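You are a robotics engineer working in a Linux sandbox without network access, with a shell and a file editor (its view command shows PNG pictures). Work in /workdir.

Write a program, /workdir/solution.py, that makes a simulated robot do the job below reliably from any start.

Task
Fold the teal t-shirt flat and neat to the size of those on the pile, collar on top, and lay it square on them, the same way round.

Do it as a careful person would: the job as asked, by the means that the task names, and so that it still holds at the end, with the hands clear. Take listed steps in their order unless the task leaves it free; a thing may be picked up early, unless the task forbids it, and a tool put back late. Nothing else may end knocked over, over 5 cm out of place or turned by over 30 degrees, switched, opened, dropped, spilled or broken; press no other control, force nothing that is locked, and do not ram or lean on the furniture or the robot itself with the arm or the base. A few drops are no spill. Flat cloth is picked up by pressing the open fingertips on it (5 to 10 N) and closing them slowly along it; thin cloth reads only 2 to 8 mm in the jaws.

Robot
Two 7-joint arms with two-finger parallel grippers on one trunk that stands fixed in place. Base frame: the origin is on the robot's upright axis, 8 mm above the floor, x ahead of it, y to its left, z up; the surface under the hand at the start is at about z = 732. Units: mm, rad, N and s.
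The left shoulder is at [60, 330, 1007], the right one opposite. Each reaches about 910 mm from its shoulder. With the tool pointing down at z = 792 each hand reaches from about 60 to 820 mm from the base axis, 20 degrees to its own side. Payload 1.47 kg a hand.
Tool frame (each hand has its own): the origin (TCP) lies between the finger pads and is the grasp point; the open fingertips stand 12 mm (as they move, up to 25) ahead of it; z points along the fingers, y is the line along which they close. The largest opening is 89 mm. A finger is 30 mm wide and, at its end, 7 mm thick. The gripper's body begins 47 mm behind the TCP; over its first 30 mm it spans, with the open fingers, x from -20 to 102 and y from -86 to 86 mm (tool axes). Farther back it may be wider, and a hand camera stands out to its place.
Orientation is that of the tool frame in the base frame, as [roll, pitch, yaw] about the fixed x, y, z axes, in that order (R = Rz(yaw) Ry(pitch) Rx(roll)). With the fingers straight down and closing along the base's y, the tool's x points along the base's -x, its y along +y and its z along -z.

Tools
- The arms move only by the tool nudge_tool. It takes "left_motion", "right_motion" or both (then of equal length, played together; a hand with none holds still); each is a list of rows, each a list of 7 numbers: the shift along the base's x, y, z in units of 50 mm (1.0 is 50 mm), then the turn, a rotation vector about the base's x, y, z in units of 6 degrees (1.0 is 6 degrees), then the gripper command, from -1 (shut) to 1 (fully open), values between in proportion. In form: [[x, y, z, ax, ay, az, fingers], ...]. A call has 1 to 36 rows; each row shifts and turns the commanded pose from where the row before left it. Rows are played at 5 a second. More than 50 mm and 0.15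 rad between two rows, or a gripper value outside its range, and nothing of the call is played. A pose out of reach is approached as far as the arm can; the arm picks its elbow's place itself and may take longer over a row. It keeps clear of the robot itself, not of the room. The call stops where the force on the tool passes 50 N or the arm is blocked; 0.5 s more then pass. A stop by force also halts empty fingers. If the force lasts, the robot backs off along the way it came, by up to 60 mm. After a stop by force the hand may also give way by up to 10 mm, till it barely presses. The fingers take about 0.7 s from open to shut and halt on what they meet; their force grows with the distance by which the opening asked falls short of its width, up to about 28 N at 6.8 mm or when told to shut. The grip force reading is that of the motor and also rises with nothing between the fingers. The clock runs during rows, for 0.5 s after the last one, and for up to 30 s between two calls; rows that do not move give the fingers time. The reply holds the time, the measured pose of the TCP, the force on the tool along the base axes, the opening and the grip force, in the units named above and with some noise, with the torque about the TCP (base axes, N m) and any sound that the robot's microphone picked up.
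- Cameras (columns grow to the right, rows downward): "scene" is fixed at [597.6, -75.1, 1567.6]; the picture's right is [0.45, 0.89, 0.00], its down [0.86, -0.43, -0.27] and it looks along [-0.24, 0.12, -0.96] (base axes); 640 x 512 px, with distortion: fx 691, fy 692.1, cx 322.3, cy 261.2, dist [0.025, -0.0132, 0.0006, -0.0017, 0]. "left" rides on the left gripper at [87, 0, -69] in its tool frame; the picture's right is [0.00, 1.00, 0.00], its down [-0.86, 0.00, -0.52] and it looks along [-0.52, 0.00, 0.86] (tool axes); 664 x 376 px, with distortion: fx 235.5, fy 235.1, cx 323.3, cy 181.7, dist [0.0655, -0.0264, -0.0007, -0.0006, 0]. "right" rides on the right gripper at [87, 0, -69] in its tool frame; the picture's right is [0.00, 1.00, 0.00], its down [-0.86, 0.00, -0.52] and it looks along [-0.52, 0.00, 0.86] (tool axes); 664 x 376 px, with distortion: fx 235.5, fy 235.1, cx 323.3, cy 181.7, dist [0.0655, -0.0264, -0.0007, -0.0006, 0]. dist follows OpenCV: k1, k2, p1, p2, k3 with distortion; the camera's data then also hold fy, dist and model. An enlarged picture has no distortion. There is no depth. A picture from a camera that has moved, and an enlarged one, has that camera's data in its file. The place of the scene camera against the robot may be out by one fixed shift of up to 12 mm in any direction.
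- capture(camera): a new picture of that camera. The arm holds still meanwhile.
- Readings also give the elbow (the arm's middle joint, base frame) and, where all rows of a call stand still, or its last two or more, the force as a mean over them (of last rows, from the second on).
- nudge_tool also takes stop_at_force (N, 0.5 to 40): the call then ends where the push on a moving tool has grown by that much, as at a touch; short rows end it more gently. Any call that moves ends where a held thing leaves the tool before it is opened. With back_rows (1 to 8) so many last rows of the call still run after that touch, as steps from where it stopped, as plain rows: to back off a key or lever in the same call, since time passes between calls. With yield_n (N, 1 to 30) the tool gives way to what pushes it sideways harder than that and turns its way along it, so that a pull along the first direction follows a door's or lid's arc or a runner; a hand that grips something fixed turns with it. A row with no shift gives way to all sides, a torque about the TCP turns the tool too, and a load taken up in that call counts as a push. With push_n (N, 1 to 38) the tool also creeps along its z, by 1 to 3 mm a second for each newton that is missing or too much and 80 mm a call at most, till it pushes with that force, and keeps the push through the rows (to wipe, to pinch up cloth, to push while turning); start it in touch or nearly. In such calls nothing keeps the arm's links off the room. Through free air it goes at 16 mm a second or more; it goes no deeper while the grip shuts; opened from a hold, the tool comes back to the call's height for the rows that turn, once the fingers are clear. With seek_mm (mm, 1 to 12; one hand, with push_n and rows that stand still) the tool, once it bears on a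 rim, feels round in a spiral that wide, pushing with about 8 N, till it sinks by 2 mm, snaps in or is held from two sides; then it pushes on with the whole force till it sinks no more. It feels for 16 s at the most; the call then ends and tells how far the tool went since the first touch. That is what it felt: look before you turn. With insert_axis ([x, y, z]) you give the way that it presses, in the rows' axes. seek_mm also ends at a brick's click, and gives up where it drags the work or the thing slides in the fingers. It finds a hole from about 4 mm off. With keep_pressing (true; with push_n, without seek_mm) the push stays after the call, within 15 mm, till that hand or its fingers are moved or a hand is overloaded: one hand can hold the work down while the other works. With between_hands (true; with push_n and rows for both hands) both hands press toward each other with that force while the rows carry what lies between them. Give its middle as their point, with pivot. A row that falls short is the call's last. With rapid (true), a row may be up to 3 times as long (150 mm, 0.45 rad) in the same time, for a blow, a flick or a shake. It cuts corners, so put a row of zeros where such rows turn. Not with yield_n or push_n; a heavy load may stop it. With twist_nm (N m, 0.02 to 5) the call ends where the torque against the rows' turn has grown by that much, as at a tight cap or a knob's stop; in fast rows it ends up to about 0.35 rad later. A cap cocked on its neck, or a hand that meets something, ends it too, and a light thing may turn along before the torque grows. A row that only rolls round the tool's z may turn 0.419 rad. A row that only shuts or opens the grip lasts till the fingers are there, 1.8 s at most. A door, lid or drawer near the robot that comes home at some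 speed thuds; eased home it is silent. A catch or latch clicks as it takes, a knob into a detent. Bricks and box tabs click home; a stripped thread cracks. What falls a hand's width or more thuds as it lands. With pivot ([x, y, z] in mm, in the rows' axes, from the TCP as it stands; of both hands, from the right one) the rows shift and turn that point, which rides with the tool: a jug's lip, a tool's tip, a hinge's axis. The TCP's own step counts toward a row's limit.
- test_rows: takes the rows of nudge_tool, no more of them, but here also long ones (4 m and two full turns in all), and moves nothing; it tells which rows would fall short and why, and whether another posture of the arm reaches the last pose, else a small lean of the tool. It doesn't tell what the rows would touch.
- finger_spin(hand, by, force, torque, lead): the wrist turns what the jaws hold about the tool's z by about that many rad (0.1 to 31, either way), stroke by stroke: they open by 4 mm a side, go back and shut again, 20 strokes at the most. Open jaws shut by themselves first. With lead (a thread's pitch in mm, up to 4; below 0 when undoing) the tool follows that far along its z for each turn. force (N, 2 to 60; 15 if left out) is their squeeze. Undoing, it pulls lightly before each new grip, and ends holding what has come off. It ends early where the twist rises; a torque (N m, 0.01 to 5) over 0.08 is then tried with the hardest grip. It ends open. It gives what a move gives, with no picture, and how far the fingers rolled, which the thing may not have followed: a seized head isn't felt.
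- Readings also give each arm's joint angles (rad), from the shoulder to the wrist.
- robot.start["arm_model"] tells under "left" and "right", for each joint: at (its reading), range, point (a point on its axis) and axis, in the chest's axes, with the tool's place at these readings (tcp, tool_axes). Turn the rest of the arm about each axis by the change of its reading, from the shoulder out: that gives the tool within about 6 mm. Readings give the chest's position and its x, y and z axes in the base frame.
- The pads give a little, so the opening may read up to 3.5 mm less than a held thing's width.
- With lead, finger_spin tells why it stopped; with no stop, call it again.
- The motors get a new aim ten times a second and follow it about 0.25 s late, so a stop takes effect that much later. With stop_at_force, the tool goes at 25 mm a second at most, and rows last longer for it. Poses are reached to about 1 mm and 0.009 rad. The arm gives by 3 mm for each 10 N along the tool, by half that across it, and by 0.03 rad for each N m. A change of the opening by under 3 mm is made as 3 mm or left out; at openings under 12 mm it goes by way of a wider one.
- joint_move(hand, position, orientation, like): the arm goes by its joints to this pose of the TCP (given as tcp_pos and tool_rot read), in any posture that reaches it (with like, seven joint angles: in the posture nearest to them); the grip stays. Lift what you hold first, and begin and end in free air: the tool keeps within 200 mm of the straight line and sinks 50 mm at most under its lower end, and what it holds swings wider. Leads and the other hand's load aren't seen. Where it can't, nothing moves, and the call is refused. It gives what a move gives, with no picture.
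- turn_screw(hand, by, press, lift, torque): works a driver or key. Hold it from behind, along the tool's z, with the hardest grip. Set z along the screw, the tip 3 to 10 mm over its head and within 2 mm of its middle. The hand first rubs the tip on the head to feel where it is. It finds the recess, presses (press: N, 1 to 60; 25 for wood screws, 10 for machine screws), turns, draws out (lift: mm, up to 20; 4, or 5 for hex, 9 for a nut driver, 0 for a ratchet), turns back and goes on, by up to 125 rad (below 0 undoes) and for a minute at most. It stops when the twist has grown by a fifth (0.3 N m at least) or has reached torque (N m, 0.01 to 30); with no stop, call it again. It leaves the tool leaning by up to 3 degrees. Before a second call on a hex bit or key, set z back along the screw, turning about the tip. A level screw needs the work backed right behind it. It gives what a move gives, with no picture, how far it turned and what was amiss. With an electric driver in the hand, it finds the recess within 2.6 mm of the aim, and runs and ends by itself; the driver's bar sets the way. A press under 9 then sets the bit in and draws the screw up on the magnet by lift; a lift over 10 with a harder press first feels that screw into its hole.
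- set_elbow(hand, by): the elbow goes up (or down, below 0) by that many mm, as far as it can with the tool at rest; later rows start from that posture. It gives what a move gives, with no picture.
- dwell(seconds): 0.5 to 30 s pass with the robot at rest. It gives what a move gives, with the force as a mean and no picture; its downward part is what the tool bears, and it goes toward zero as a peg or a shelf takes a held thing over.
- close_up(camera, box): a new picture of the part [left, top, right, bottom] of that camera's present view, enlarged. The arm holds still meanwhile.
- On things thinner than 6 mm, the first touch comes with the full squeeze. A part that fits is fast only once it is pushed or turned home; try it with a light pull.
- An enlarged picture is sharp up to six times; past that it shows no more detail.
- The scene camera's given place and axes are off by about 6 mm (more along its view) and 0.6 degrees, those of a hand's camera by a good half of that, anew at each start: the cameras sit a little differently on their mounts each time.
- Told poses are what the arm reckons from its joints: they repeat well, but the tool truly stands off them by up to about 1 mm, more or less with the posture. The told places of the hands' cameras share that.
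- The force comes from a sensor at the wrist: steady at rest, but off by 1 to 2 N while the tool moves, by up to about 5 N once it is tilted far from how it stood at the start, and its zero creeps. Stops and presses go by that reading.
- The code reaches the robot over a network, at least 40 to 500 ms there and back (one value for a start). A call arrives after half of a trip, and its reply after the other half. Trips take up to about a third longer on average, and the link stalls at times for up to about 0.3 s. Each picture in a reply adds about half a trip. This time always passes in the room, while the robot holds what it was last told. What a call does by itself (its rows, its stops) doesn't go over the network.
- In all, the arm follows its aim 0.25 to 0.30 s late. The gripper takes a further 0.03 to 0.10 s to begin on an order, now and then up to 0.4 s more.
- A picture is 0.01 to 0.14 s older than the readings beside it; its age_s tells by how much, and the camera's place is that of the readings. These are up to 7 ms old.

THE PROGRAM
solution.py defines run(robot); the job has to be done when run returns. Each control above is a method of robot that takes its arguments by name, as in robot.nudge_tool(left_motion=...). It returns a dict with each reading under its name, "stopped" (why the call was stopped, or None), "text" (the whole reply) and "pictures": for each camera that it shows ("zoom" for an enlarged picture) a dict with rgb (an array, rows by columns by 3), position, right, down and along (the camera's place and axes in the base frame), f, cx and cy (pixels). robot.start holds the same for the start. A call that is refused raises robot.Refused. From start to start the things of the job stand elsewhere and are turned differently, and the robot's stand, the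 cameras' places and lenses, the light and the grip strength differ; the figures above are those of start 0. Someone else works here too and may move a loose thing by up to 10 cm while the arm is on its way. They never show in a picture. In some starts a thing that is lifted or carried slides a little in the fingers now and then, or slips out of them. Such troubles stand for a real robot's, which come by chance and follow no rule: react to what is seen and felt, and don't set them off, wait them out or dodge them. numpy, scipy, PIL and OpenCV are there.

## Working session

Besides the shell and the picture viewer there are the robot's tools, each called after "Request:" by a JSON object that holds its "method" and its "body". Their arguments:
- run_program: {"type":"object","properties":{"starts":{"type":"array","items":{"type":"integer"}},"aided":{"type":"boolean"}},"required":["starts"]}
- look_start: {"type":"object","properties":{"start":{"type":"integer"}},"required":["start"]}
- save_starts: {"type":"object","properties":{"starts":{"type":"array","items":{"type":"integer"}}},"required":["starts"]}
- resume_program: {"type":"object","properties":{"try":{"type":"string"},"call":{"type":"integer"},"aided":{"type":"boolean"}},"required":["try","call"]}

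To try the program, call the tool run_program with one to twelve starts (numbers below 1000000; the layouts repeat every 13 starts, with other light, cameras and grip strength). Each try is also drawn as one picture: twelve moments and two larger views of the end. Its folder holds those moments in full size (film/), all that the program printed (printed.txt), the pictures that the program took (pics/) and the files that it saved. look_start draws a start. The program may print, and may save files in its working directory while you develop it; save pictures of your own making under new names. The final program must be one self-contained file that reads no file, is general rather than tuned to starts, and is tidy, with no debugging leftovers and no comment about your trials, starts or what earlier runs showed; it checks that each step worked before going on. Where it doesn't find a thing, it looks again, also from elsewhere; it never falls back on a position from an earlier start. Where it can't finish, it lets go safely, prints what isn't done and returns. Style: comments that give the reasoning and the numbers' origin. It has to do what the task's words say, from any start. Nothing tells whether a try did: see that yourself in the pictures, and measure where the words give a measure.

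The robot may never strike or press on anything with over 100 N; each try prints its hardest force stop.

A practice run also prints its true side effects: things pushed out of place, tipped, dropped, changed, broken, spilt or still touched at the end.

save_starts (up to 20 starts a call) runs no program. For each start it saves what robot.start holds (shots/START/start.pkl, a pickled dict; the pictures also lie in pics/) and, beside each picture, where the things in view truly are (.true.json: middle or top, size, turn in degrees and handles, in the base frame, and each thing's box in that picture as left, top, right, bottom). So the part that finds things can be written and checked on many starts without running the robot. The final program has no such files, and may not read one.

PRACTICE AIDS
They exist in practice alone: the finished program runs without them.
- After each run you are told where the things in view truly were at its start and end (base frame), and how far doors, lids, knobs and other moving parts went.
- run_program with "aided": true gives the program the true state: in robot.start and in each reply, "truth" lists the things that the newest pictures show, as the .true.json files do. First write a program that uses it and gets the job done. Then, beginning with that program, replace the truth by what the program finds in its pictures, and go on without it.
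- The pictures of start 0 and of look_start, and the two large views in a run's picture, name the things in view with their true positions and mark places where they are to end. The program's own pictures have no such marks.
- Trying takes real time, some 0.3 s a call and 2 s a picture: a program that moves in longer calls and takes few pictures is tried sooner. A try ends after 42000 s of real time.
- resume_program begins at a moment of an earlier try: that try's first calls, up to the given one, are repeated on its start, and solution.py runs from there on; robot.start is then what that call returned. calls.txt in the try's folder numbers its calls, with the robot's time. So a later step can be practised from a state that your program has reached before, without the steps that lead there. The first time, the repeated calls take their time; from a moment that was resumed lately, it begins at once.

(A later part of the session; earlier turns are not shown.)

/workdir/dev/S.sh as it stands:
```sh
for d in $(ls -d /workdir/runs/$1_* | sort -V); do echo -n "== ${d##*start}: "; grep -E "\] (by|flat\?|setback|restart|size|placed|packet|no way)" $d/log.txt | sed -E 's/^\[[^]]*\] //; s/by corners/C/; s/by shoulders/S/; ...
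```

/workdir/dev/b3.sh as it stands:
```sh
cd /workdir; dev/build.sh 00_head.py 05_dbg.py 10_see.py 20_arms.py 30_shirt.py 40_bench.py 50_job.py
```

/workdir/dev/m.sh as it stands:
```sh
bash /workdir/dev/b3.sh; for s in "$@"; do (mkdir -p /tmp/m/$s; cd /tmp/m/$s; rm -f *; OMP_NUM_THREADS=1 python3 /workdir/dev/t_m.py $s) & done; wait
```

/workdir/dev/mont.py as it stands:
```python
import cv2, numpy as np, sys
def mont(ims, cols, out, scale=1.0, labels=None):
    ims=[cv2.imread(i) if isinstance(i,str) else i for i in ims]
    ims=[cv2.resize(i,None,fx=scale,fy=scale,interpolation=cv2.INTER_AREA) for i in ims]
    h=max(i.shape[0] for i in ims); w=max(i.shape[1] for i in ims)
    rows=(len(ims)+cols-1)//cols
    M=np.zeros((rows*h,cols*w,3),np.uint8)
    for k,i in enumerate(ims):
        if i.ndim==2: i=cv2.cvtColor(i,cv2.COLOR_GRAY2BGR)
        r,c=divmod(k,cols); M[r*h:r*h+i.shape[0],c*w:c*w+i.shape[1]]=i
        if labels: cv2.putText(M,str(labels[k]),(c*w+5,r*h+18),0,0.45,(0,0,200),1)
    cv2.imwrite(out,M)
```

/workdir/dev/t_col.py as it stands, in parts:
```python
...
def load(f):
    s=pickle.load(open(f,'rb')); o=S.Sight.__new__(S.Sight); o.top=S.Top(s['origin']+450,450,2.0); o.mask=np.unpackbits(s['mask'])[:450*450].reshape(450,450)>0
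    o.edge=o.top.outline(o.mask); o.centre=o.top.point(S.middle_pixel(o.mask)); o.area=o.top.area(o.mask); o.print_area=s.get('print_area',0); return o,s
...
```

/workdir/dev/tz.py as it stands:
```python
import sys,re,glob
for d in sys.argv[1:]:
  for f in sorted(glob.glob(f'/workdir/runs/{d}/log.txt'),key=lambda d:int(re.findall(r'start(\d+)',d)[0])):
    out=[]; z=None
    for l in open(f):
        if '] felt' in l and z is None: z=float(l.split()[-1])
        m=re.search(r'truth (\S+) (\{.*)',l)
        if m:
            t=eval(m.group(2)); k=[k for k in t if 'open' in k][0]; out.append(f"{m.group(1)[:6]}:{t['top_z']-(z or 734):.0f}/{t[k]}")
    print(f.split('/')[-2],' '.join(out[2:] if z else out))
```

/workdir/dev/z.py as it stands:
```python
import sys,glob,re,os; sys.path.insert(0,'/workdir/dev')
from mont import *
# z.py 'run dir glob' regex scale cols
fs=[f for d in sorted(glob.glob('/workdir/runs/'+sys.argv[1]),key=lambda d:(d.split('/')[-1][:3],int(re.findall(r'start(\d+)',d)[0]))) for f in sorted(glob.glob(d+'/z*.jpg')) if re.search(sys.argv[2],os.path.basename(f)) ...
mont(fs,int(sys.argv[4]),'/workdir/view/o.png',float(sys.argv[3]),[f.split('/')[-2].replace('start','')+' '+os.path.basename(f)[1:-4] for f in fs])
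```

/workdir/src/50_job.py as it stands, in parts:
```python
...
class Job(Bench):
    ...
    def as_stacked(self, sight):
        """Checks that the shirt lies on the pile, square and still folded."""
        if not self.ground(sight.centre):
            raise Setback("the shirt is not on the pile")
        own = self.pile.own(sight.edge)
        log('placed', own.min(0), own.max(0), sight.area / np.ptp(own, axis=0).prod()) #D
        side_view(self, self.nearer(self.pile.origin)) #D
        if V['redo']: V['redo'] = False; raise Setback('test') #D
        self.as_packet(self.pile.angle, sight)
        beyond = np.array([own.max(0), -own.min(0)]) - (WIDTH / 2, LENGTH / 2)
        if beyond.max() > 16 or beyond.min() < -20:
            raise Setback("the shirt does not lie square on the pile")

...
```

Request:
{"method": "save_starts", "body": {"starts": [14,15,16,17,18,19,20,21,22,23,24,25,26,28,34,36,41,47,49,54]}}

```text
shots/14: start.pkl, pics/000_scene.true.json, pics/000_right.true.json, pics/000_left.true.json
shots/15: start.pkl, pics/000_scene.true.json, pics/000_right.true.json, pics/000_left.true.json
shots/16: start.pkl, pics/000_scene.true.json, pics/000_right.true.json, pics/000_left.true.json
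shots/17: start.pkl, pics/000_scene.true.json, pics/000_right.true.json, pics/000_left.true.json
shots/18: start.pkl, pics/000_scene.true.json, pics/000_right.true.json, pics/000_left.true.json
shots/19: start.pkl, pics/000_scene.true.json, pics/000_right.true.json, pics/000_left.true.json
shots/20: start.pkl, pics/000_scene.true.json, pics/000_right.true.json, pics/000_left.true.json
shots/21: start.pkl, pics/000_scene.true.json, pics/000_right.true.json, pics/000_left.true.json
shots/22: start.pkl, pics/000_scene.true.json, pics/000_right.true.json, pics/000_left.true.json
shots/23: start.pkl, pics/000_scene.true.json, pics/000_right.true.json, pics/000_left.true.json
shots/24: start.pkl, pics/000_scene.true.json, pics/000_right.true.json, pics/000_left.true.json
shots/25: start.pkl, pics/000_scene.true.json, pics/000_right.true.json, pics/000_left.true.json
shots/26: start.pkl, pics/000_scene.true.json, pics/000_right.true.json, pics/000_left.true.json
shots/28: start.pkl, pics/000_scene.true.json, pics/000_right.true.json, pics/000_left.true.json
shots/34: start.pkl, pics/000_scene.true.json, pics/000_right.true.json, pics/000_left.true.json
shots/36: start.pkl, pics/000_scene.true.json, pics/000_right.true.json, pics/000_left.true.json
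shots/41: start.pkl, pics/000_scene.true.json, pics/000_right.true.json, pics/000_left.true.json
shots/47: start.pkl, pics/000_scene.true.json, pics/000_right.true.json, pics/000_left.true.json
shots/49: start.pkl, pics/000_scene.true.json, pics/000_right.true.json, pics/000_left.true.json
shots/54: start.pkl, pics/000_scene.true.json, pics/000_right.true.json, pics/000_left.true.json
```

```bash
cd /workdir && cat > dev/lay.py <<'E'
import json,os,pickle,numpy as np
for n in sorted(map(int,os.listdir('shots')),key=lambda n:(n%13,n)):
    T={}
    for c in ('scene','left','right'):
        for o in json.load(open(f'shots/{n}/pics/000_{c}.true.json'))['things']: T[o['name']]=o
    p=T.get('folded orange t-shirt',{}); t=T.get('teal t-shirt',{})
    d=int(np.hypot(p['centre'][0]-60,p['centre'][1]-330)) if p else 0
    print(n%13,n,'teal',[int(v) for v in t.get('centre',[])],t.get('lies_open'),'pile',[int(v) for v in p.get('centre',[])],p.get('yaw'),'dL',d)
E
python3 dev/lay.py
```

```text
0 0 teal [540, 31, 758] 0.24 pile [463, -245, 764] -102.0 dL 702
0 13 teal [408, -256, 776] 0.24 pile [330, -532, 781] -102.0 dL 903
0 26 teal [485, -14, 766] 0.24 pile [407, -289, 772] -102.0 dL 709
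1 1 teal [583, -67, 766] 0.24 pile [546, -301, 772] -60.0 dL 796
1 14 teal [583, -67, 771] 0.24 pile [546, -301, 777] -60.0 dL 796
2 2 teal [324, -821, 757] 0.24 pile [] None dL 0
2 15 teal [324, -821, 762] 0.24 pile [] None dL 0
2 28 teal [606, -69, 772] 0.24 pile [506, -448, 778] -109.0 dL 896
2 41 teal [606, -69, 775] 0.24 pile [506, -448, 781] -109.0 dL 896
2 54 teal [606, -69, 775] 0.24 pile [506, -448, 781] -109.0 dL 896
3 3 teal [378, -57, 769] 0.24 pile [446, -394, 775] -98.0 dL 820
3 16 teal [378, -57, 772] 0.24 pile [446, -394, 777] -98.0 dL 820
4 4 teal [581, 59, 761] 0.24 pile [639, -298, 767] -101.0 dL 854
4 17 teal [581, 59, 772] 0.24 pile [639, -298, 777] -101.0 dL 854
5 5 teal [573, -106, 757] 0.24 pile [534, -350, 762] -83.0 dL 828
5 18 teal [573, -106, 771] 0.24 pile [534, -350, 777] -83.0 dL 828
6 6 teal [510, -10, 762] 0.24 pile [471, -217, 767] -106.0 dL 684
6 19 teal [510, -10, 760] 0.24 pile [471, -217, 765] -106.0 dL 684
7 7 teal [517, -64, 771] 0.24 pile [613, -346, 777] -68.0 dL 873
7 20 teal [517, -64, 773] 0.24 pile [613, -346, 779] -68.0 dL 873
8 8 teal [640, 20, 759] 0.24 pile [712, -269, 765] -72.0 dL 885
8 21 teal [640, 20, 768] 0.24 pile [712, -269, 774] -72.0 dL 885
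8 34 teal [640, 20, 771] 0.24 pile [712, -269, 777] -72.0 dL 885
8 47 teal [640, 20, 771] 0.24 pile [712, -269, 777] -72.0 dL 885
9 9 teal [586, 18, 761] 0.24 pile [541, -379, 766] -70.0 dL 856
9 22 teal [686, 15, 772] 0.24 pile [641, -381, 778] -70.0 dL 918
10 10 teal [645, -219, 758] 0.24 pile [629, -524, 764] -97.0 dL 1026
10 23 teal [677, -442, 756] 0.24 pile [450, -646, 762] -142.0 dL 1051
10 36 teal [645, -219, 757] 0.24 pile [629, -524, 762] -97.0 dL 1026
10 49 teal [677, -442, 767] 0.24 pile [450, -646, 772] -142.0 dL 1051
11 11 teal [516, 141, 769] 0.24 pile [533, -142, 775] -79.0 dL 668
11 24 teal [516, 141, 774] 0.24 pile [533, -142, 779] -79.0 dL 668
12 12 teal [543, 49, 770] 0.24 pile [557, -343, 775] -83.0 dL 836
12 25 teal [543, 49, 771] 0.24 pile [557, -342, 776] -83.0 dL 835
```

Request:
{"method": "save_starts", "body": {"starts": [27,29,30,31,32,33,35,37,38,39,40,42,43,44,45,46,48,50,51,52]}}

```text
shots/27: start.pkl, pics/000_scene.true.json, pics/000_right.true.json, pics/000_left.true.json
shots/29: start.pkl, pics/000_scene.true.json, pics/000_right.true.json, pics/000_left.true.json
shots/30: start.pkl, pics/000_scene.true.json, pics/000_right.true.json, pics/000_left.true.json
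shots/31: start.pkl, pics/000_scene.true.json, pics/000_right.true.json, pics/000_left.true.json
shots/32: start.pkl, pics/000_scene.true.json, pics/000_right.true.json, pics/000_left.true.json
shots/33: start.pkl, pics/000_scene.true.json, pics/000_right.true.json, pics/000_left.true.json
shots/35: start.pkl, pics/000_scene.true.json, pics/000_right.true.json, pics/000_left.true.json
shots/37: start.pkl, pics/000_scene.true.json, pics/000_right.true.json, pics/000_left.true.json
shots/38: start.pkl, pics/000_scene.true.json, pics/000_right.true.json, pics/000_left.true.json
shots/39: start.pkl, pics/000_scene.true.json, pics/000_right.true.json, pics/000_left.true.json
shots/40: start.pkl, pics/000_scene.true.json, pics/000_right.true.json, pics/000_left.true.json
shots/42: start.pkl, pics/000_scene.true.json, pics/000_right.true.json, pics/000_left.true.json
shots/43: start.pkl, pics/000_scene.true.json, pics/000_right.true.json, pics/000_left.true.json
shots/44: start.pkl, pics/000_scene.true.json, pics/000_right.true.json, pics/000_left.true.json
shots/45: start.pkl, pics/000_scene.true.json, pics/000_right.true.json, pics/000_left.true.json
shots/46: start.pkl, pics/000_scene.true.json, pics/000_right.true.json, pics/000_left.true.json
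shots/48: start.pkl, pics/000_scene.true.json, pics/000_right.true.json, pics/000_left.true.json
shots/50: start.pkl, pics/000_scene.true.json, pics/000_right.true.json, pics/000_left.true.json
shots/51: start.pkl, pics/000_scene.true.json, pics/000_right.true.json, pics/000_left.true.json
shots/52: start.pkl, pics/000_scene.true.json, pics/000_right.true.json, pics/000_left.true.json
```

Request:
{"method": "save_starts", "body": {"starts": [53,55,56,57,58,59,60,61,62,63,64,65,66,67,68,69,70,71,72,73]}}

```text
shots/53: start.pkl, pics/000_scene.true.json, pics/000_right.true.json, pics/000_left.true.json
shots/55: start.pkl, pics/000_scene.true.json, pics/000_right.true.json, pics/000_left.true.json
shots/56: start.pkl, pics/000_scene.true.json, pics/000_right.true.json, pics/000_left.true.json
shots/57: start.pkl, pics/000_scene.true.json, pics/000_right.true.json, pics/000_left.true.json
shots/58: start.pkl, pics/000_scene.true.json, pics/000_right.true.json, pics/000_left.true.json
shots/59: start.pkl, pics/000_scene.true.json, pics/000_right.true.json, pics/000_left.true.json
shots/60: start.pkl, pics/000_scene.true.json, pics/000_right.true.json, pics/000_left.true.json
shots/61: start.pkl, pics/000_scene.true.json, pics/000_right.true.json, pics/000_left.true.json
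shots/62: start.pkl, pics/000_scene.true.json, pics/000_right.true.json, pics/000_left.true.json
shots/63: start.pkl, pics/000_scene.true.json, pics/000_right.true.json, pics/000_left.true.json
shots/64: start.pkl, pics/000_scene.true.json, pics/000_right.true.json, pics/000_left.true.json
shots/65: start.pkl, pics/000_scene.true.json, pics/000_right.true.json, pics/000_left.true.json
shots/66: start.pkl, pics/000_scene.true.json, pics/000_right.true.json, pics/000_left.true.json
shots/67: start.pkl, pics/000_scene.true.json, pics/000_right.true.json, pics/000_left.true.json
shots/68: start.pkl, pics/000_scene.true.json, pics/000_right.true.json, pics/000_left.true.json
shots/69: start.pkl, pics/000_scene.true.json, pics/000_right.true.json, pics/000_left.true.json
shots/70: start.pkl, pics/000_scene.true.json, pics/000_right.true.json, pics/000_left.true.json
shots/71: start.pkl, pics/000_scene.true.json, pics/000_right.true.json, pics/000_left.true.json
shots/72: start.pkl, pics/000_scene.true.json, pics/000_right.true.json, pics/000_left.true.json
shots/73: start.pkl, pics/000_scene.true.json, pics/000_right.true.json, pics/000_left.true.json
```

Request:
{"method": "save_starts", "body": {"starts": [74,75,76,77,78,79,80,81,82,83,84,85,86,87,88,89,90,93,101,106]}}

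```text
shots/74: start.pkl, pics/000_scene.true.json, pics/000_right.true.json, pics/000_left.true.json
shots/75: start.pkl, pics/000_scene.true.json, pics/000_right.true.json, pics/000_left.true.json
shots/76: start.pkl, pics/000_scene.true.json, pics/000_right.true.json, pics/000_left.true.json
shots/77: start.pkl, pics/000_scene.true.json, pics/000_right.true.json, pics/000_left.true.json
shots/78: start.pkl, pics/000_scene.true.json, pics/000_right.true.json, pics/000_left.true.json
shots/79: start.pkl, pics/000_scene.true.json, pics/000_right.true.json, pics/000_left.true.json
shots/80: start.pkl, pics/000_scene.true.json, pics/000_right.true.json, pics/000_left.true.json
shots/81: start.pkl, pics/000_scene.true.json, pics/000_right.true.json, pics/000_left.true.json
shots/82: start.pkl, pics/000_scene.true.json, pics/000_right.true.json, pics/000_left.true.json
shots/83: start.pkl, pics/000_scene.true.json, pics/000_right.true.json, pics/000_left.true.json
shots/84: start.pkl, pics/000_scene.true.json, pics/000_right.true.json, pics/000_left.true.json
shots/85: start.pkl, pics/000_scene.true.json, pics/000_right.true.json, pics/000_left.true.json
shots/86: start.pkl, pics/000_scene.true.json, pics/000_right.true.json, pics/000_left.true.json
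shots/87: start.pkl, pics/000_scene.true.json, pics/000_right.true.json, pics/000_left.true.json
shots/88: start.pkl, pics/000_scene.true.json, pics/000_right.true.json, pics/000_left.true.json
shots/89: start.pkl, pics/000_scene.true.json, pics/000_right.true.json, pics/000_left.true.json
shots/90: start.pkl, pics/000_scene.true.json, pics/000_right.true.json, pics/000_left.true.json
shots/93: start.pkl, pics/000_scene.true.json, pics/000_right.true.json, pics/000_left.true.json
shots/101: start.pkl, pics/000_scene.true.json, pics/000_right.true.json, pics/000_left.true.json
shots/106: start.pkl, pics/000_scene.true.json, pics/000_right.true.json, pics/000_left.true.json
```

```bash
cd /workdir && cat > dev/lay.py <<'E'
import json,os,pickle,numpy as np,collections
G=collections.OrderedDict()
for n in sorted(map(int,os.listdir('shots')),key=lambda n:(n%13,n)):
    T={}
    for c in ('scene','left','right'):
        for o in json.load(open(f'shots/{n}/pics/000_{c}.true.json'))['things']: T[o['name']]=o
    p=T.get('folded orange t-shirt',{}); t=T.get('teal t-shirt',{})
    d=int(np.hypot(p['centre'][0]-60,p['centre'][1]-330)) if p else 0
    k=(n%13,tuple(int(round(v,-1)) for v in t.get('centre',[])[:2]))
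    G.setdefault(k,[f"pile {[int(v) for v in p.get('centre',[])[:2]]} {p.get('yaw')} dL {d}"]).append(n)
for k,v in G.items(): print(k,*v)
E
python3 dev/lay.py; df -h /workdir | tail -1
```

```text
(0, (540, 30)) pile [463, -245] -102.0 dL 702 0 65
(0, (410, -260)) pile [330, -532] -102.0 dL 903 13
(0, (480, -10)) pile [407, -289] -102.0 dL 709 26 39 52 78
(1, (580, -70)) pile [546, -301] -60.0 dL 796 1 14 27 40 53 66 79
(2, (320, -820)) pile [] None dL 0 2 15 67 80
(2, (610, -70)) pile [506, -448] -109.0 dL 896 28 41 54 93 106
(3, (380, -60)) pile [446, -394] -98.0 dL 820 3 16 42 55 68 81
(3, (530, -10)) pile [596, -344] -98.0 dL 861 29
(4, (580, 60)) pile [639, -298] -101.0 dL 854 4 17 30 43 56 69 82
(5, (570, -110)) pile [534, -350] -83.0 dL 828 5 18 31 44 57 70 83
(6, (510, -10)) pile [471, -217] -106.0 dL 684 6 19 32 45 58 71 84
(7, (520, -60)) pile [613, -346] -68.0 dL 873 7 20 33 46 59 72 85
(8, (640, 20)) pile [712, -269] -72.0 dL 885 8 21 34 47 60 73 86
(9, (590, 20)) pile [541, -379] -70.0 dL 856 9 61 87
(9, (690, 20)) pile [641, -381] -70.0 dL 918 22 48 74
(9, (640, -30)) pile [590, -430] -70.0 dL 926 35
(10, (640, -220)) pile [629, -524] -97.0 dL 1026 10 36 62
(10, (680, -440)) pile [450, -646] -142.0 dL 1051 23 49 88 101
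(10, (570, -10)) pile [553, -314] -97.0 dL 811 75
(11, (520, 140)) pile [533, -142] -79.0 dL 668 11 24 37 50 63 76 89
(12, (540, 50)) pile [557, -343] -83.0 dL 836 12 25 38 51 64 77 90
/dev/vda        252G  3.2G   78G   4% /
```

```bash
cd /workdir && sed -i "s/if V\['redo'\]: V\['redo'\] = False;/if V['redo']: V.update(redo=False, rounds=1);/" src/50_job.py && bash dev/m.sh 0 8 2>&1 | tail -3 && bash dev/b3.sh && python3 -c "
import sys; sys.path.insert(0,'dev'); import variants
variants.add([5,6,11],[dict(one=True,osag=(35,15)),dict(solo=(1,0),one=True,osag=(10,0)),dict(redo=True,tries=2)])"
```

```text
1585 solution.py
1585 solution.py
```

Request:
{"method": "run_program", "body": {"starts": [3,5,6,7,8,10,11,12,22,23,28,35], "aided": true}}

```text
start 3: the program ran to its end; ended at 196 s after 90 calls; force stops 0; side effects: none; picture: runs/027_start3/film.png
truly, at the start (base frame, mm): teal t-shirt middle [378.0, -57.0, 769.0], its own corners (two of the hem, then the upper outer ends) [[396.0, -63.0, 745.0], [360.0, -7.0, 745.0], [337.0, 29.0, 749.0], [446.0, -128.0, 744.0]], the middle of its top edge [374.0, 58.0, 745.0], 24% lying open; folded orange t-shirt middle [446.0, -394.0, 775.0], turned -98.0 degrees; folded white t-shirt middle [456.0, -397.0, 753.0], turned -101.0 degrees
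truly, at the end (base frame, mm): teal t-shirt middle [435.0, -397.0, 798.0], its own corners (two of the hem, then the upper outer ends) [[536.0, -362.0, 792.0], [507.0, -433.0, 800.0], [376.0, -392.0, 791.0], [463.0, -430.0, 797.0]], the middle of its top edge [550.0, -418.0, 787.0], 28% lying open; folded orange t-shirt middle [446.0, -394.0, 775.0], turned -98.0 degrees; folded white t-shirt middle [456.0, -397.0, 753.0], turned -101.0 degrees

start 5: the program ran to its end; ended at 195 s after 98 calls; force stops 0; side effects: none; picture: runs/027_start5/film.png
truly, at the start (base frame, mm): teal t-shirt middle [573.0, -106.0, 757.0], its own corners (two of the hem, then the upper outer ends) [[589.0, -116.0, 732.0], [568.0, -53.0, 732.0], [554.0, -13.0, 736.0], [622.0, -192.0, 732.0]], the middle of its top edge [597.0, 6.0, 733.0], 24% lying open; folded orange t-shirt middle [534.0, -350.0, 762.0], turned -83.0 degrees; folded white t-shirt middle [545.0, -343.0, 741.0], turned -85.0 degrees
truly, at the end (base frame, mm): teal t-shirt middle [516.0, -329.0, 778.0], its own corners (two of the hem, then the upper outer ends) [[590.0, -229.0, 733.0], [595.0, -352.0, 782.0], [529.0, -298.0, 778.0], [485.0, -196.0, 738.0]], the middle of its top edge [627.0, -341.0, 774.0], 34% lying open; folded orange t-shirt middle [534.0, -350.0, 762.0], turned -83.0 degrees
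Not done: the folded shirt is not the size and shape of the others

start 6: the program ran to its end; ended at 161 s after 80 calls; force stops 0; side effects: none; picture: runs/027_start6/film.png
truly, at the start (base frame, mm): teal t-shirt middle [510.0, -10.0, 762.0], its own corners (two of the hem, then the upper outer ends) [[528.0, -14.0, 737.0], [487.0, 38.0, 737.0], [460.0, 71.0, 741.0], [585.0, -74.0, 737.0]], the middle of its top edge [494.0, 104.0, 737.0], 24% lying open; folded orange t-shirt middle [471.0, -217.0, 767.0], turned -106.0 degrees; folded white t-shirt middle [480.0, -214.0, 746.0], turned -108.0 degrees
truly, at the end (base frame, mm): teal t-shirt middle [420.0, 169.0, 752.0], its own corners (two of the hem, then the upper outer ends) [[334.0, 27.0, 743.0], [323.0, 137.0, 750.0], [418.0, 145.0, 754.0], [416.0, 189.0, 752.0]], the middle of its top edge [404.0, 243.0, 773.0], 31% lying open; folded orange t-shirt middle [471.0, -217.0, 767.0], turned -106.0 degrees
Not done: the folded shirt is not the size and shape of the others

start 7: the program ran to its end; ended at 221 s after 96 calls; force stops 0; side effects: none; picture: runs/027_start7/film.png
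truly, at the start (base frame, mm): teal t-shirt middle [517.0, -64.0, 771.0], its own corners (two of the hem, then the upper outer ends) [[534.0, -74.0, 747.0], [510.0, -11.0, 747.0], [495.0, 28.0, 751.0], [570.0, -148.0, 746.0]], the middle of its top edge [537.0, 49.0, 747.0], 24% lying open; folded orange t-shirt middle [613.0, -346.0, 777.0], turned -68.0 degrees; folded white t-shirt middle [621.0, -339.0, 756.0], turned -70.0 degrees
truly, at the end (base frame, mm): teal t-shirt middle [599.0, -353.0, 800.0], its own corners (two of the hem, then the upper outer ends) [[655.0, -288.0, 792.0], [678.0, -351.0, 795.0], [589.0, -320.0, 800.0], [622.0, -379.0, 800.0]], the middle of its top edge [711.0, -313.0, 789.0], 28% lying open; folded orange t-shirt middle [613.0, -346.0, 777.0], turned -68.0 degrees; folded white t-shirt middle [621.0, -339.0, 756.0], turned -70.0 degrees

start 8: the program ran to its end; ended at 169 s after 73 calls; force stops 0; side effects: none; picture: runs/027_start8/film.png
truly, at the start (base frame, mm): teal t-shirt middle [640.0, 20.0, 759.0], its own corners (two of the hem, then the upper outer ends) [[655.0, 9.0, 735.0], [638.0, 73.0, 735.0], [626.0, 114.0, 739.0], [684.0, -69.0, 735.0]], the middle of its top edge [670.0, 131.0, 735.0], 24% lying open; folded orange t-shirt middle [712.0, -269.0, 765.0], turned -72.0 degrees; folded white t-shirt middle [721.0, -257.0, 744.0], turned -75.0 degrees
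truly, at the end (base frame, mm): teal t-shirt middle [717.0, 156.0, 740.0], its own corners (two of the hem, then the upper outer ends) [[489.0, 181.0, 752.0], [522.0, 245.0, 751.0], [826.0, 252.0, 735.0], [834.0, 151.0, 753.0]], the middle of its top edge [891.0, 56.0, 735.0], 60% lying open
Not done: a side is not folded as it should be

start 10: the program ran to its end; ended at 125 s after 61 calls; force stops 0; side effects: none; picture: runs/027_start10/film.png
truly, at the start (base frame, mm): teal t-shirt middle [645.0, -219.0, 758.0], its own corners (two of the hem, then the upper outer ends) [[661.0, -230.0, 734.0], [642.0, -166.0, 734.0], [629.0, -126.0, 738.0], [692.0, -306.0, 734.0]], the middle of its top edge [672.0, -108.0, 734.0], 24% lying open; folded orange t-shirt middle [629.0, -524.0, 764.0], turned -97.0 degrees; folded white t-shirt middle [639.0, -523.0, 743.0], turned -100.0 degrees
truly, at the end (base frame, mm): teal t-shirt middle [666.0, -37.0, 741.0], its own corners (two of the hem, then the upper outer ends) [[443.0, -103.0, 744.0], [453.0, 83.0, 739.0], [823.0, 96.0, 748.0], [663.0, -72.0, 756.0]], the middle of its top edge [866.0, -54.0, 742.0], 66% lying open
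Not done: the shirt no longer lies flat

start 11: the program ran to its end; ended at 239 s after 103 calls; force stops 0; side effects: none; picture: runs/027_start11/film.png
truly, at the start (base frame, mm): teal t-shirt middle [516.0, 141.0, 769.0], its own corners (two of the hem, then the upper outer ends) [[535.0, 140.0, 745.0], [486.0, 186.0, 745.0], [455.0, 214.0, 749.0], [599.0, 89.0, 744.0]], the middle of its top edge [484.0, 252.0, 745.0], 24% lying open; folded orange t-shirt middle [533.0, -142.0, 775.0], turned -79.0 degrees; folded white t-shirt middle [544.0, -131.0, 753.0], turned -81.0 degrees
truly, at the end (base frame, mm): teal t-shirt middle [522.0, -144.0, 797.0], its own corners (two of the hem, then the upper outer ends) [[596.0, -86.0, 792.0], [606.0, -162.0, 793.0], [518.0, -114.0, 794.0], [535.0, -171.0, 794.0]], the middle of its top edge [635.0, -111.0, 787.0], 29% lying open; folded orange t-shirt middle [536.0, -147.0, 775.0], turned -80.0 degrees; folded white t-shirt middle [546.0, -136.0, 753.0], turned -83.0 degrees

start 12: the program ran to its end; ended at 249 s after 112 calls; force stops 0; side effects: none; picture: runs/027_start12/film.png
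truly, at the start (base frame, mm): teal t-shirt middle [543.0, 49.0, 770.0], its own corners (two of the hem, then the upper outer ends) [[555.0, 35.0, 745.0], [551.0, 101.0, 746.0], [547.0, 143.0, 750.0], [569.0, -47.0, 745.0]], the middle of its top edge [594.0, 152.0, 746.0], 24% lying open; folded orange t-shirt middle [557.0, -343.0, 775.0], turned -83.0 degrees; folded white t-shirt middle [568.0, -331.0, 754.0], turned -85.0 degrees
truly, at the end (base frame, mm): teal t-shirt middle [540.0, -347.0, 800.0], its own corners (two of the hem, then the upper outer ends) [[623.0, -304.0, 794.0], [608.0, -364.0, 792.0], [536.0, -334.0, 792.0], [533.0, -351.0, 797.0]], the middle of its top edge [657.0, -338.0, 788.0], 28% lying open; folded orange t-shirt middle [557.0, -344.0, 775.0], turned -83.0 degrees; folded white t-shirt middle [569.0, -332.0, 754.0], turned -86.0 degrees

start 22: the program ran to its end; ended at 222 s after 103 calls; force stops 0; side effects: none; picture: runs/027_start22/film.png
truly, at the start (base frame, mm): teal t-shirt middle [686.0, 15.0, 772.0], its own corners (two of the hem, then the upper outer ends) [[705.0, 13.0, 748.0], [657.0, 60.0, 748.0], [627.0, 89.0, 752.0], [769.0, -39.0, 748.0]], the middle of its top edge [656.0, 126.0, 748.0], 24% lying open; folded orange t-shirt middle [641.0, -381.0, 778.0], turned -70.0 degrees; folded white t-shirt middle [649.0, -373.0, 757.0], turned -73.0 degrees
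truly, at the end (base frame, mm): teal t-shirt middle [631.0, -389.0, 802.0], its own corners (two of the hem, then the upper outer ends) [[678.0, -324.0, 794.0], [700.0, -394.0, 797.0], [645.0, -383.0, 793.0], [674.0, -416.0, 802.0]], the middle of its top edge [752.0, -359.0, 790.0], 30% lying open; folded orange t-shirt middle [641.0, -381.0, 778.0], turned -70.0 degrees; folded white t-shirt middle [649.0, -373.0, 757.0], turned -73.0 degrees

start 23: the program ran to its end; ended at 280 s after 136 calls; force stops 0; side effects: none; picture: runs/027_start23/film.png
truly, at the start (base frame, mm): teal t-shirt middle [677.0, -442.0, 756.0], its own corners (two of the hem, then the upper outer ends) [[681.0, -461.0, 732.0], [712.0, -402.0, 732.0], [732.0, -364.0, 736.0], [649.0, -537.0, 732.0]], the middle of its top edge [775.0, -382.0, 732.0], 24% lying open; folded orange t-shirt middle [450.0, -646.0, 762.0], turned -142.0 degrees; folded white t-shirt middle [459.0, -652.0, 741.0], turned -144.0 degrees
truly, at the end (base frame, mm): teal t-shirt middle [616.0, -470.0, 737.0], its own corners (two of the hem, then the upper outer ends) [[693.0, -733.0, 734.0], [697.0, -475.0, 732.0], [374.0, -371.0, 747.0], [830.0, -424.0, 739.0]], the middle of its top edge [614.0, -304.0, 732.0], 66% lying open; folded orange t-shirt middle [450.0, -646.0, 762.0], turned -142.0 degrees; folded white t-shirt middle [459.0, -652.0, 741.0], turned -144.0 degrees
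Not done: the shirt would not lie flat

start 28: the program ran to its end; ended at 184 s after 90 calls; force stops 0; side effects: none; picture: runs/027_start28/film.png
truly, at the start (base frame, mm): teal t-shirt middle [606.0, -69.0, 772.0], its own corners (two of the hem, then the upper outer ends) [[625.0, -68.0, 748.0], [572.0, -27.0, 748.0], [538.0, -2.0, 752.0], [695.0, -112.0, 747.0]], the middle of its top edge [563.0, 38.0, 748.0], 24% lying open; folded orange t-shirt middle [506.0, -448.0, 778.0], turned -109.0 degrees; folded white t-shirt middle [516.0, -447.0, 757.0], turned -111.0 degrees
truly, at the end (base frame, mm): teal t-shirt middle [491.0, -452.0, 802.0], its own corners (two of the hem, then the upper outer ends) [[588.0, -441.0, 797.0], [554.0, -498.0, 802.0], [470.0, -443.0, 796.0], [499.0, -498.0, 801.0]], the middle of its top edge [597.0, -491.0, 790.0], 27% lying open; folded orange t-shirt middle [506.0, -448.0, 778.0], turned -109.0 degrees; folded white t-shirt middle [516.0, -447.0, 757.0], turned -111.0 degrees

start 35: the program ran to its end; ended at 211 s after 116 calls; force stops 0; side effects: none; picture: runs/027_start35/film.png
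truly, at the start (base frame, mm): teal t-shirt middle [635.0, -34.0, 762.0], its own corners (two of the hem, then the upper outer ends) [[654.0, -35.0, 738.0], [606.0, 11.0, 738.0], [575.0, 41.0, 742.0], [718.0, -87.0, 737.0]], the middle of its top edge [605.0, 77.0, 738.0], 24% lying open; folded orange t-shirt middle [590.0, -430.0, 768.0], turned -70.0 degrees; folded white t-shirt middle [598.0, -422.0, 747.0], turned -73.0 degrees
truly, at the end (base frame, mm): teal t-shirt middle [581.0, -434.0, 792.0], its own corners (two of the hem, then the upper outer ends) [[641.0, -357.0, 783.0], [664.0, -435.0, 787.0], [636.0, -430.0, 800.0], [611.0, -470.0, 791.0]], the middle of its top edge [682.0, -385.0, 780.0], 28% lying open; folded orange t-shirt middle [590.0, -430.0, 768.0], turned -70.0 degrees; folded white t-shirt middle [598.0, -422.0, 747.0], turned -73.0 degrees
```

```bash
cd /workdir; bash dev/S.sh 027 900; python3 dev/tz.py '027_*' | cut -c1-220; python3 dev/z.py '027_*' 'placed|xside|hang' 0.5 6
```

```text
== 3: C;C;flat? 3.96 190 0.0 135660 -2.5;S;flat? 2.66 239 0.0 143188 63;size [189, 218] 4.44 3544 0.93;size [192, 217] 4.71 3272 0.93;packet 216 191 5.89;placed [-99, -109] [101, 114] 0.88;size [200, 223] 4.42 2232 0.88;

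== 5: C;C;flat? 5.09 200 2.76 134628 -2.5;S;flat? 2.13 234 11 143864 44;size [184, 222] 4.88 4176 0.94;size [184, 227] 4.88 3888 0.91;packet 227 182 -6.16;placed [-177, -106] [104, 104] 0.78;size [281, 214] 13 1920 0.76;setback the folded shirt is not the size and shape of the others;size [281, 214] 13 1920 0.76;restart the folded shirt is not the size and shape of the others;

== 6: C;C;flat? 4.17 172 6.34 129524 32;S;flat? 2.29 193 8.5 136084 51;setback the right hand has no cloth;size [208, 235] 4.92 180 0.86;setback the folded shirt is not the size and shape of the others;restart the folded shirt is not the size and shape of the others;

== 7: C;C;flat? 10 201 3.44 127800 -22;S;flat? 3.65 243 12 142996 33;S;flat? 2.7 240 12 143432 30;size [190, 228] 3.66 3512 0.91;size [188, 230] 3.9 3348 0.9;packet 230 188 -4.16;placed [-98, -116] [97, 116] 0.88;size [194, 233] 3.58 2432 0.88;

== 8: C;C;flat? 8.66 188 662 125872 -2.5;S;flat? 1.96 214 137 141684 12;no way [24, 23] 0 0;setback the left hand has no cloth;setback a side is not folded as it should be;restart a side is not folded as it should be;

== 10: C;C;flat? 7.52 190 12 128172 -2.5;S;flat? 3.32 200 47 136604 49;setback the shirt no longer lies flat;restart the shirt no longer lies flat;

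== 11: C;C;flat? 3.94 205 218 137456 7.5;S;flat? 2.8 232 33 143292 46;size [199, 224] 4.02 3124 0.91;size [199, 224] 4.0 2820 0.91;packet 223 196 -3.33;placed [-96, -114] [103, 120] 0.9;setback test;size [195, 232] 1.89 2180 0.92;packet 232 191 2.83;placed [-104, -115] [102, 118] 0.89;size [200, 233] 2.73 2364 0.91;

== 12: C;C;flat? 8.39 207 5.12 130088 -17;S;flat? 2.79 224 18 144016 47;size [195, 224] 3.47 3144 0.92;size [197, 225] 3.67 2732 0.92;packet 225 194 -7.01;placed [-93, -109] [111, 119] 0.87;size [197, 231] 3.15 2664 0.9;setback the shirt does not lie square on the pile;size [197, 231] 3.15 2664 0.9;packet 230 191 3.19;placed [-99, -117] [104, 117] 0.89;size [203, 234] 3.86 3024 0.89;

== 22: C;C;flat? 9.34 210 13 129672 -17;S;flat? 5.55 225 29 142480 47;S;flat? 3.7 215 33 141696 54;setback stopped in row 6 (left hand): the arm was blocked (arm near the other arm); the commanded pose is now the measured one;size [193, 233] 2.72 3456 0.91;size [190, 235] 3.32 3320 0.9;packet 235 187 -5.71;placed [-96, -118] [109, 121] 0.89;size [206, 241] 3.55 2328 0.88;

== 23: C;C;C;C;C;C;by fetch;C;C;C;C;C;C;by fetch;C;C;C;no way [6, 24] 0 0;no way [6, 24] 0 0;no way [6, 24] 0 0;no way [6, 24] 0 0;no way [6, 24] 0 0;no way [6, 24] 0 0;C;C;C;by fetch;C;no way [6, 24] 0 0;no way [6, 24] 0 0;no way [6, 24] 0 0;no way [6, 24] 0 0;no way [6, 24] 0 0;no way [6, 24] 0 0;C;no way [6, 24] 0 0;no way [6, 24] 0 0;no way [6, 24] 0 0;no way [6, 24] 0 0;no way [6, 24] 0 0;no way [6, 24] 0 0;C;C;no way [13, 24] 0 0;no way [13, 24] 0 0;no way [13, 24] 0 0;no way [13, 24] 0 0;no way [13, 24] 0 0;no way [13, 24] 0 0;C;C;by fetch;C;C;C;no way [8, 24] 0 0;no way [8, 24] 0 0;no way [8, 24] 0 0;no way [8, 24] 0 0;C;C;C;C;C;C;by fetch;C;C;no way [16, 24] 0 0;no way [16, 24] 0 0;no way [16, 24] 0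 0;no way [16, 24] 0 0;C;flat? 9.06 155 1316 121228 15;S;C;C;setback stopped in row 8 (left hand): the arm was blocked (arm near the other arm); the commanded pose is now the measured one;

== 28: C;C;flat? 11 193 0.0 125328 -17;S;flat? 2.77 218 7.19 140740 42;size [185, 221] 6.24 3180 0.91;size [184, 221] 6.73 2856 0.9;packet 220 176 5.23;placed [-84, -113] [99, 113] 0.91;size [184, 226] 5.32 2036 0.91;

== 35: C;C;flat? 7.58 192 3.6 129320 -2.5;S;flat? 2.98 199 14 143852 47;setback the left hand has no cloth;setback the shirt no longer lies flat;setback the right hand has no cloth;size [186, 430] 14 0.0 0.93;setback the folded shirt is not the size and shape of the others;size [190, 231] 2.88 3868 0.91;size [189, 233] 3.1 3184 0.91;packet 233 189 -11;placed [-100, -116] [96, 122] 0.89;size [196, 237] 2.29 3128 0.9;

027_start3 corner:44/0.67 corner:33/0.92 should:23/0.97 side1:23/0.73 side-1:32/0.52 half:53/0.27 spun:47/0.28 placed:86/0.28
027_start5 corner:37/0.71 corner:26/0.92 should:20/0.98 side1:31/0.74 side-1:33/0.53 half:39/0.28 spun:39/0.28 placed:78/0.34
027_start6 corner:46/0.68 corner:37/0.89 should:20/0.94 again:25/0.69 side-1:33/0.5 half:58/0.31
027_start7 corner:42/0.67 corner:26/0.9 should:17/0.97 should:19/0.98 side1:29/0.75 side-1:30/0.53 half:41/0.28 spun:40/0.29 placed:80/0.28
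027_start8 corner:42/0.72 corner:34/0.87 should:21/0.96 side1:26/0.71 again:26/0.6
027_start10 corner:43/0.69 corner:23/0.89 should:19/0.94 side1:45/0.66
027_start11 corner:45/0.68 corner:25/0.93 should:21/0.96 side1:26/0.73 side-1:31/0.53 half:37/0.28 spun:33/0.29 placed:78/0.28 placed:74/0.29
027_start12 corner:48/0.68 corner:25/0.89 should:18/0.98 side1:33/0.73 side-1:32/0.53 half:37/0.27 spun:33/0.28 placed:83/0.28 placed:79/0.28
027_start22 corner:42/0.6 corner:27/0.89 should:19/0.99 should:21/0.97 again:21/0.75 side-1:34/0.51 half:41/0.29 spun:41/0.3 placed:87/0.3
027_start23 fetch:106/0.17 fetch:107/0.16 fetch:112/0.16 fetch:93/0.19 corner:56/0.35 fetch:110/0.2 corner:53/0.45 corner:30/0.82 corner:27/0.66
027_start28 corner:41/0.61 corner:28/0.88 should:20/0.98 side1:25/0.73 side-1:37/0.51 half:37/0.27 spun:34/0.27 placed:77/0.27
027_start35 corner:46/0.68 corner:28/0.88 should:19/0.95 again:20/0.94 again:24/0.71 side-1:32/0.52 again:31/0.5 again:39/0.28 spun:40/0.28 placed:84/0.28
```

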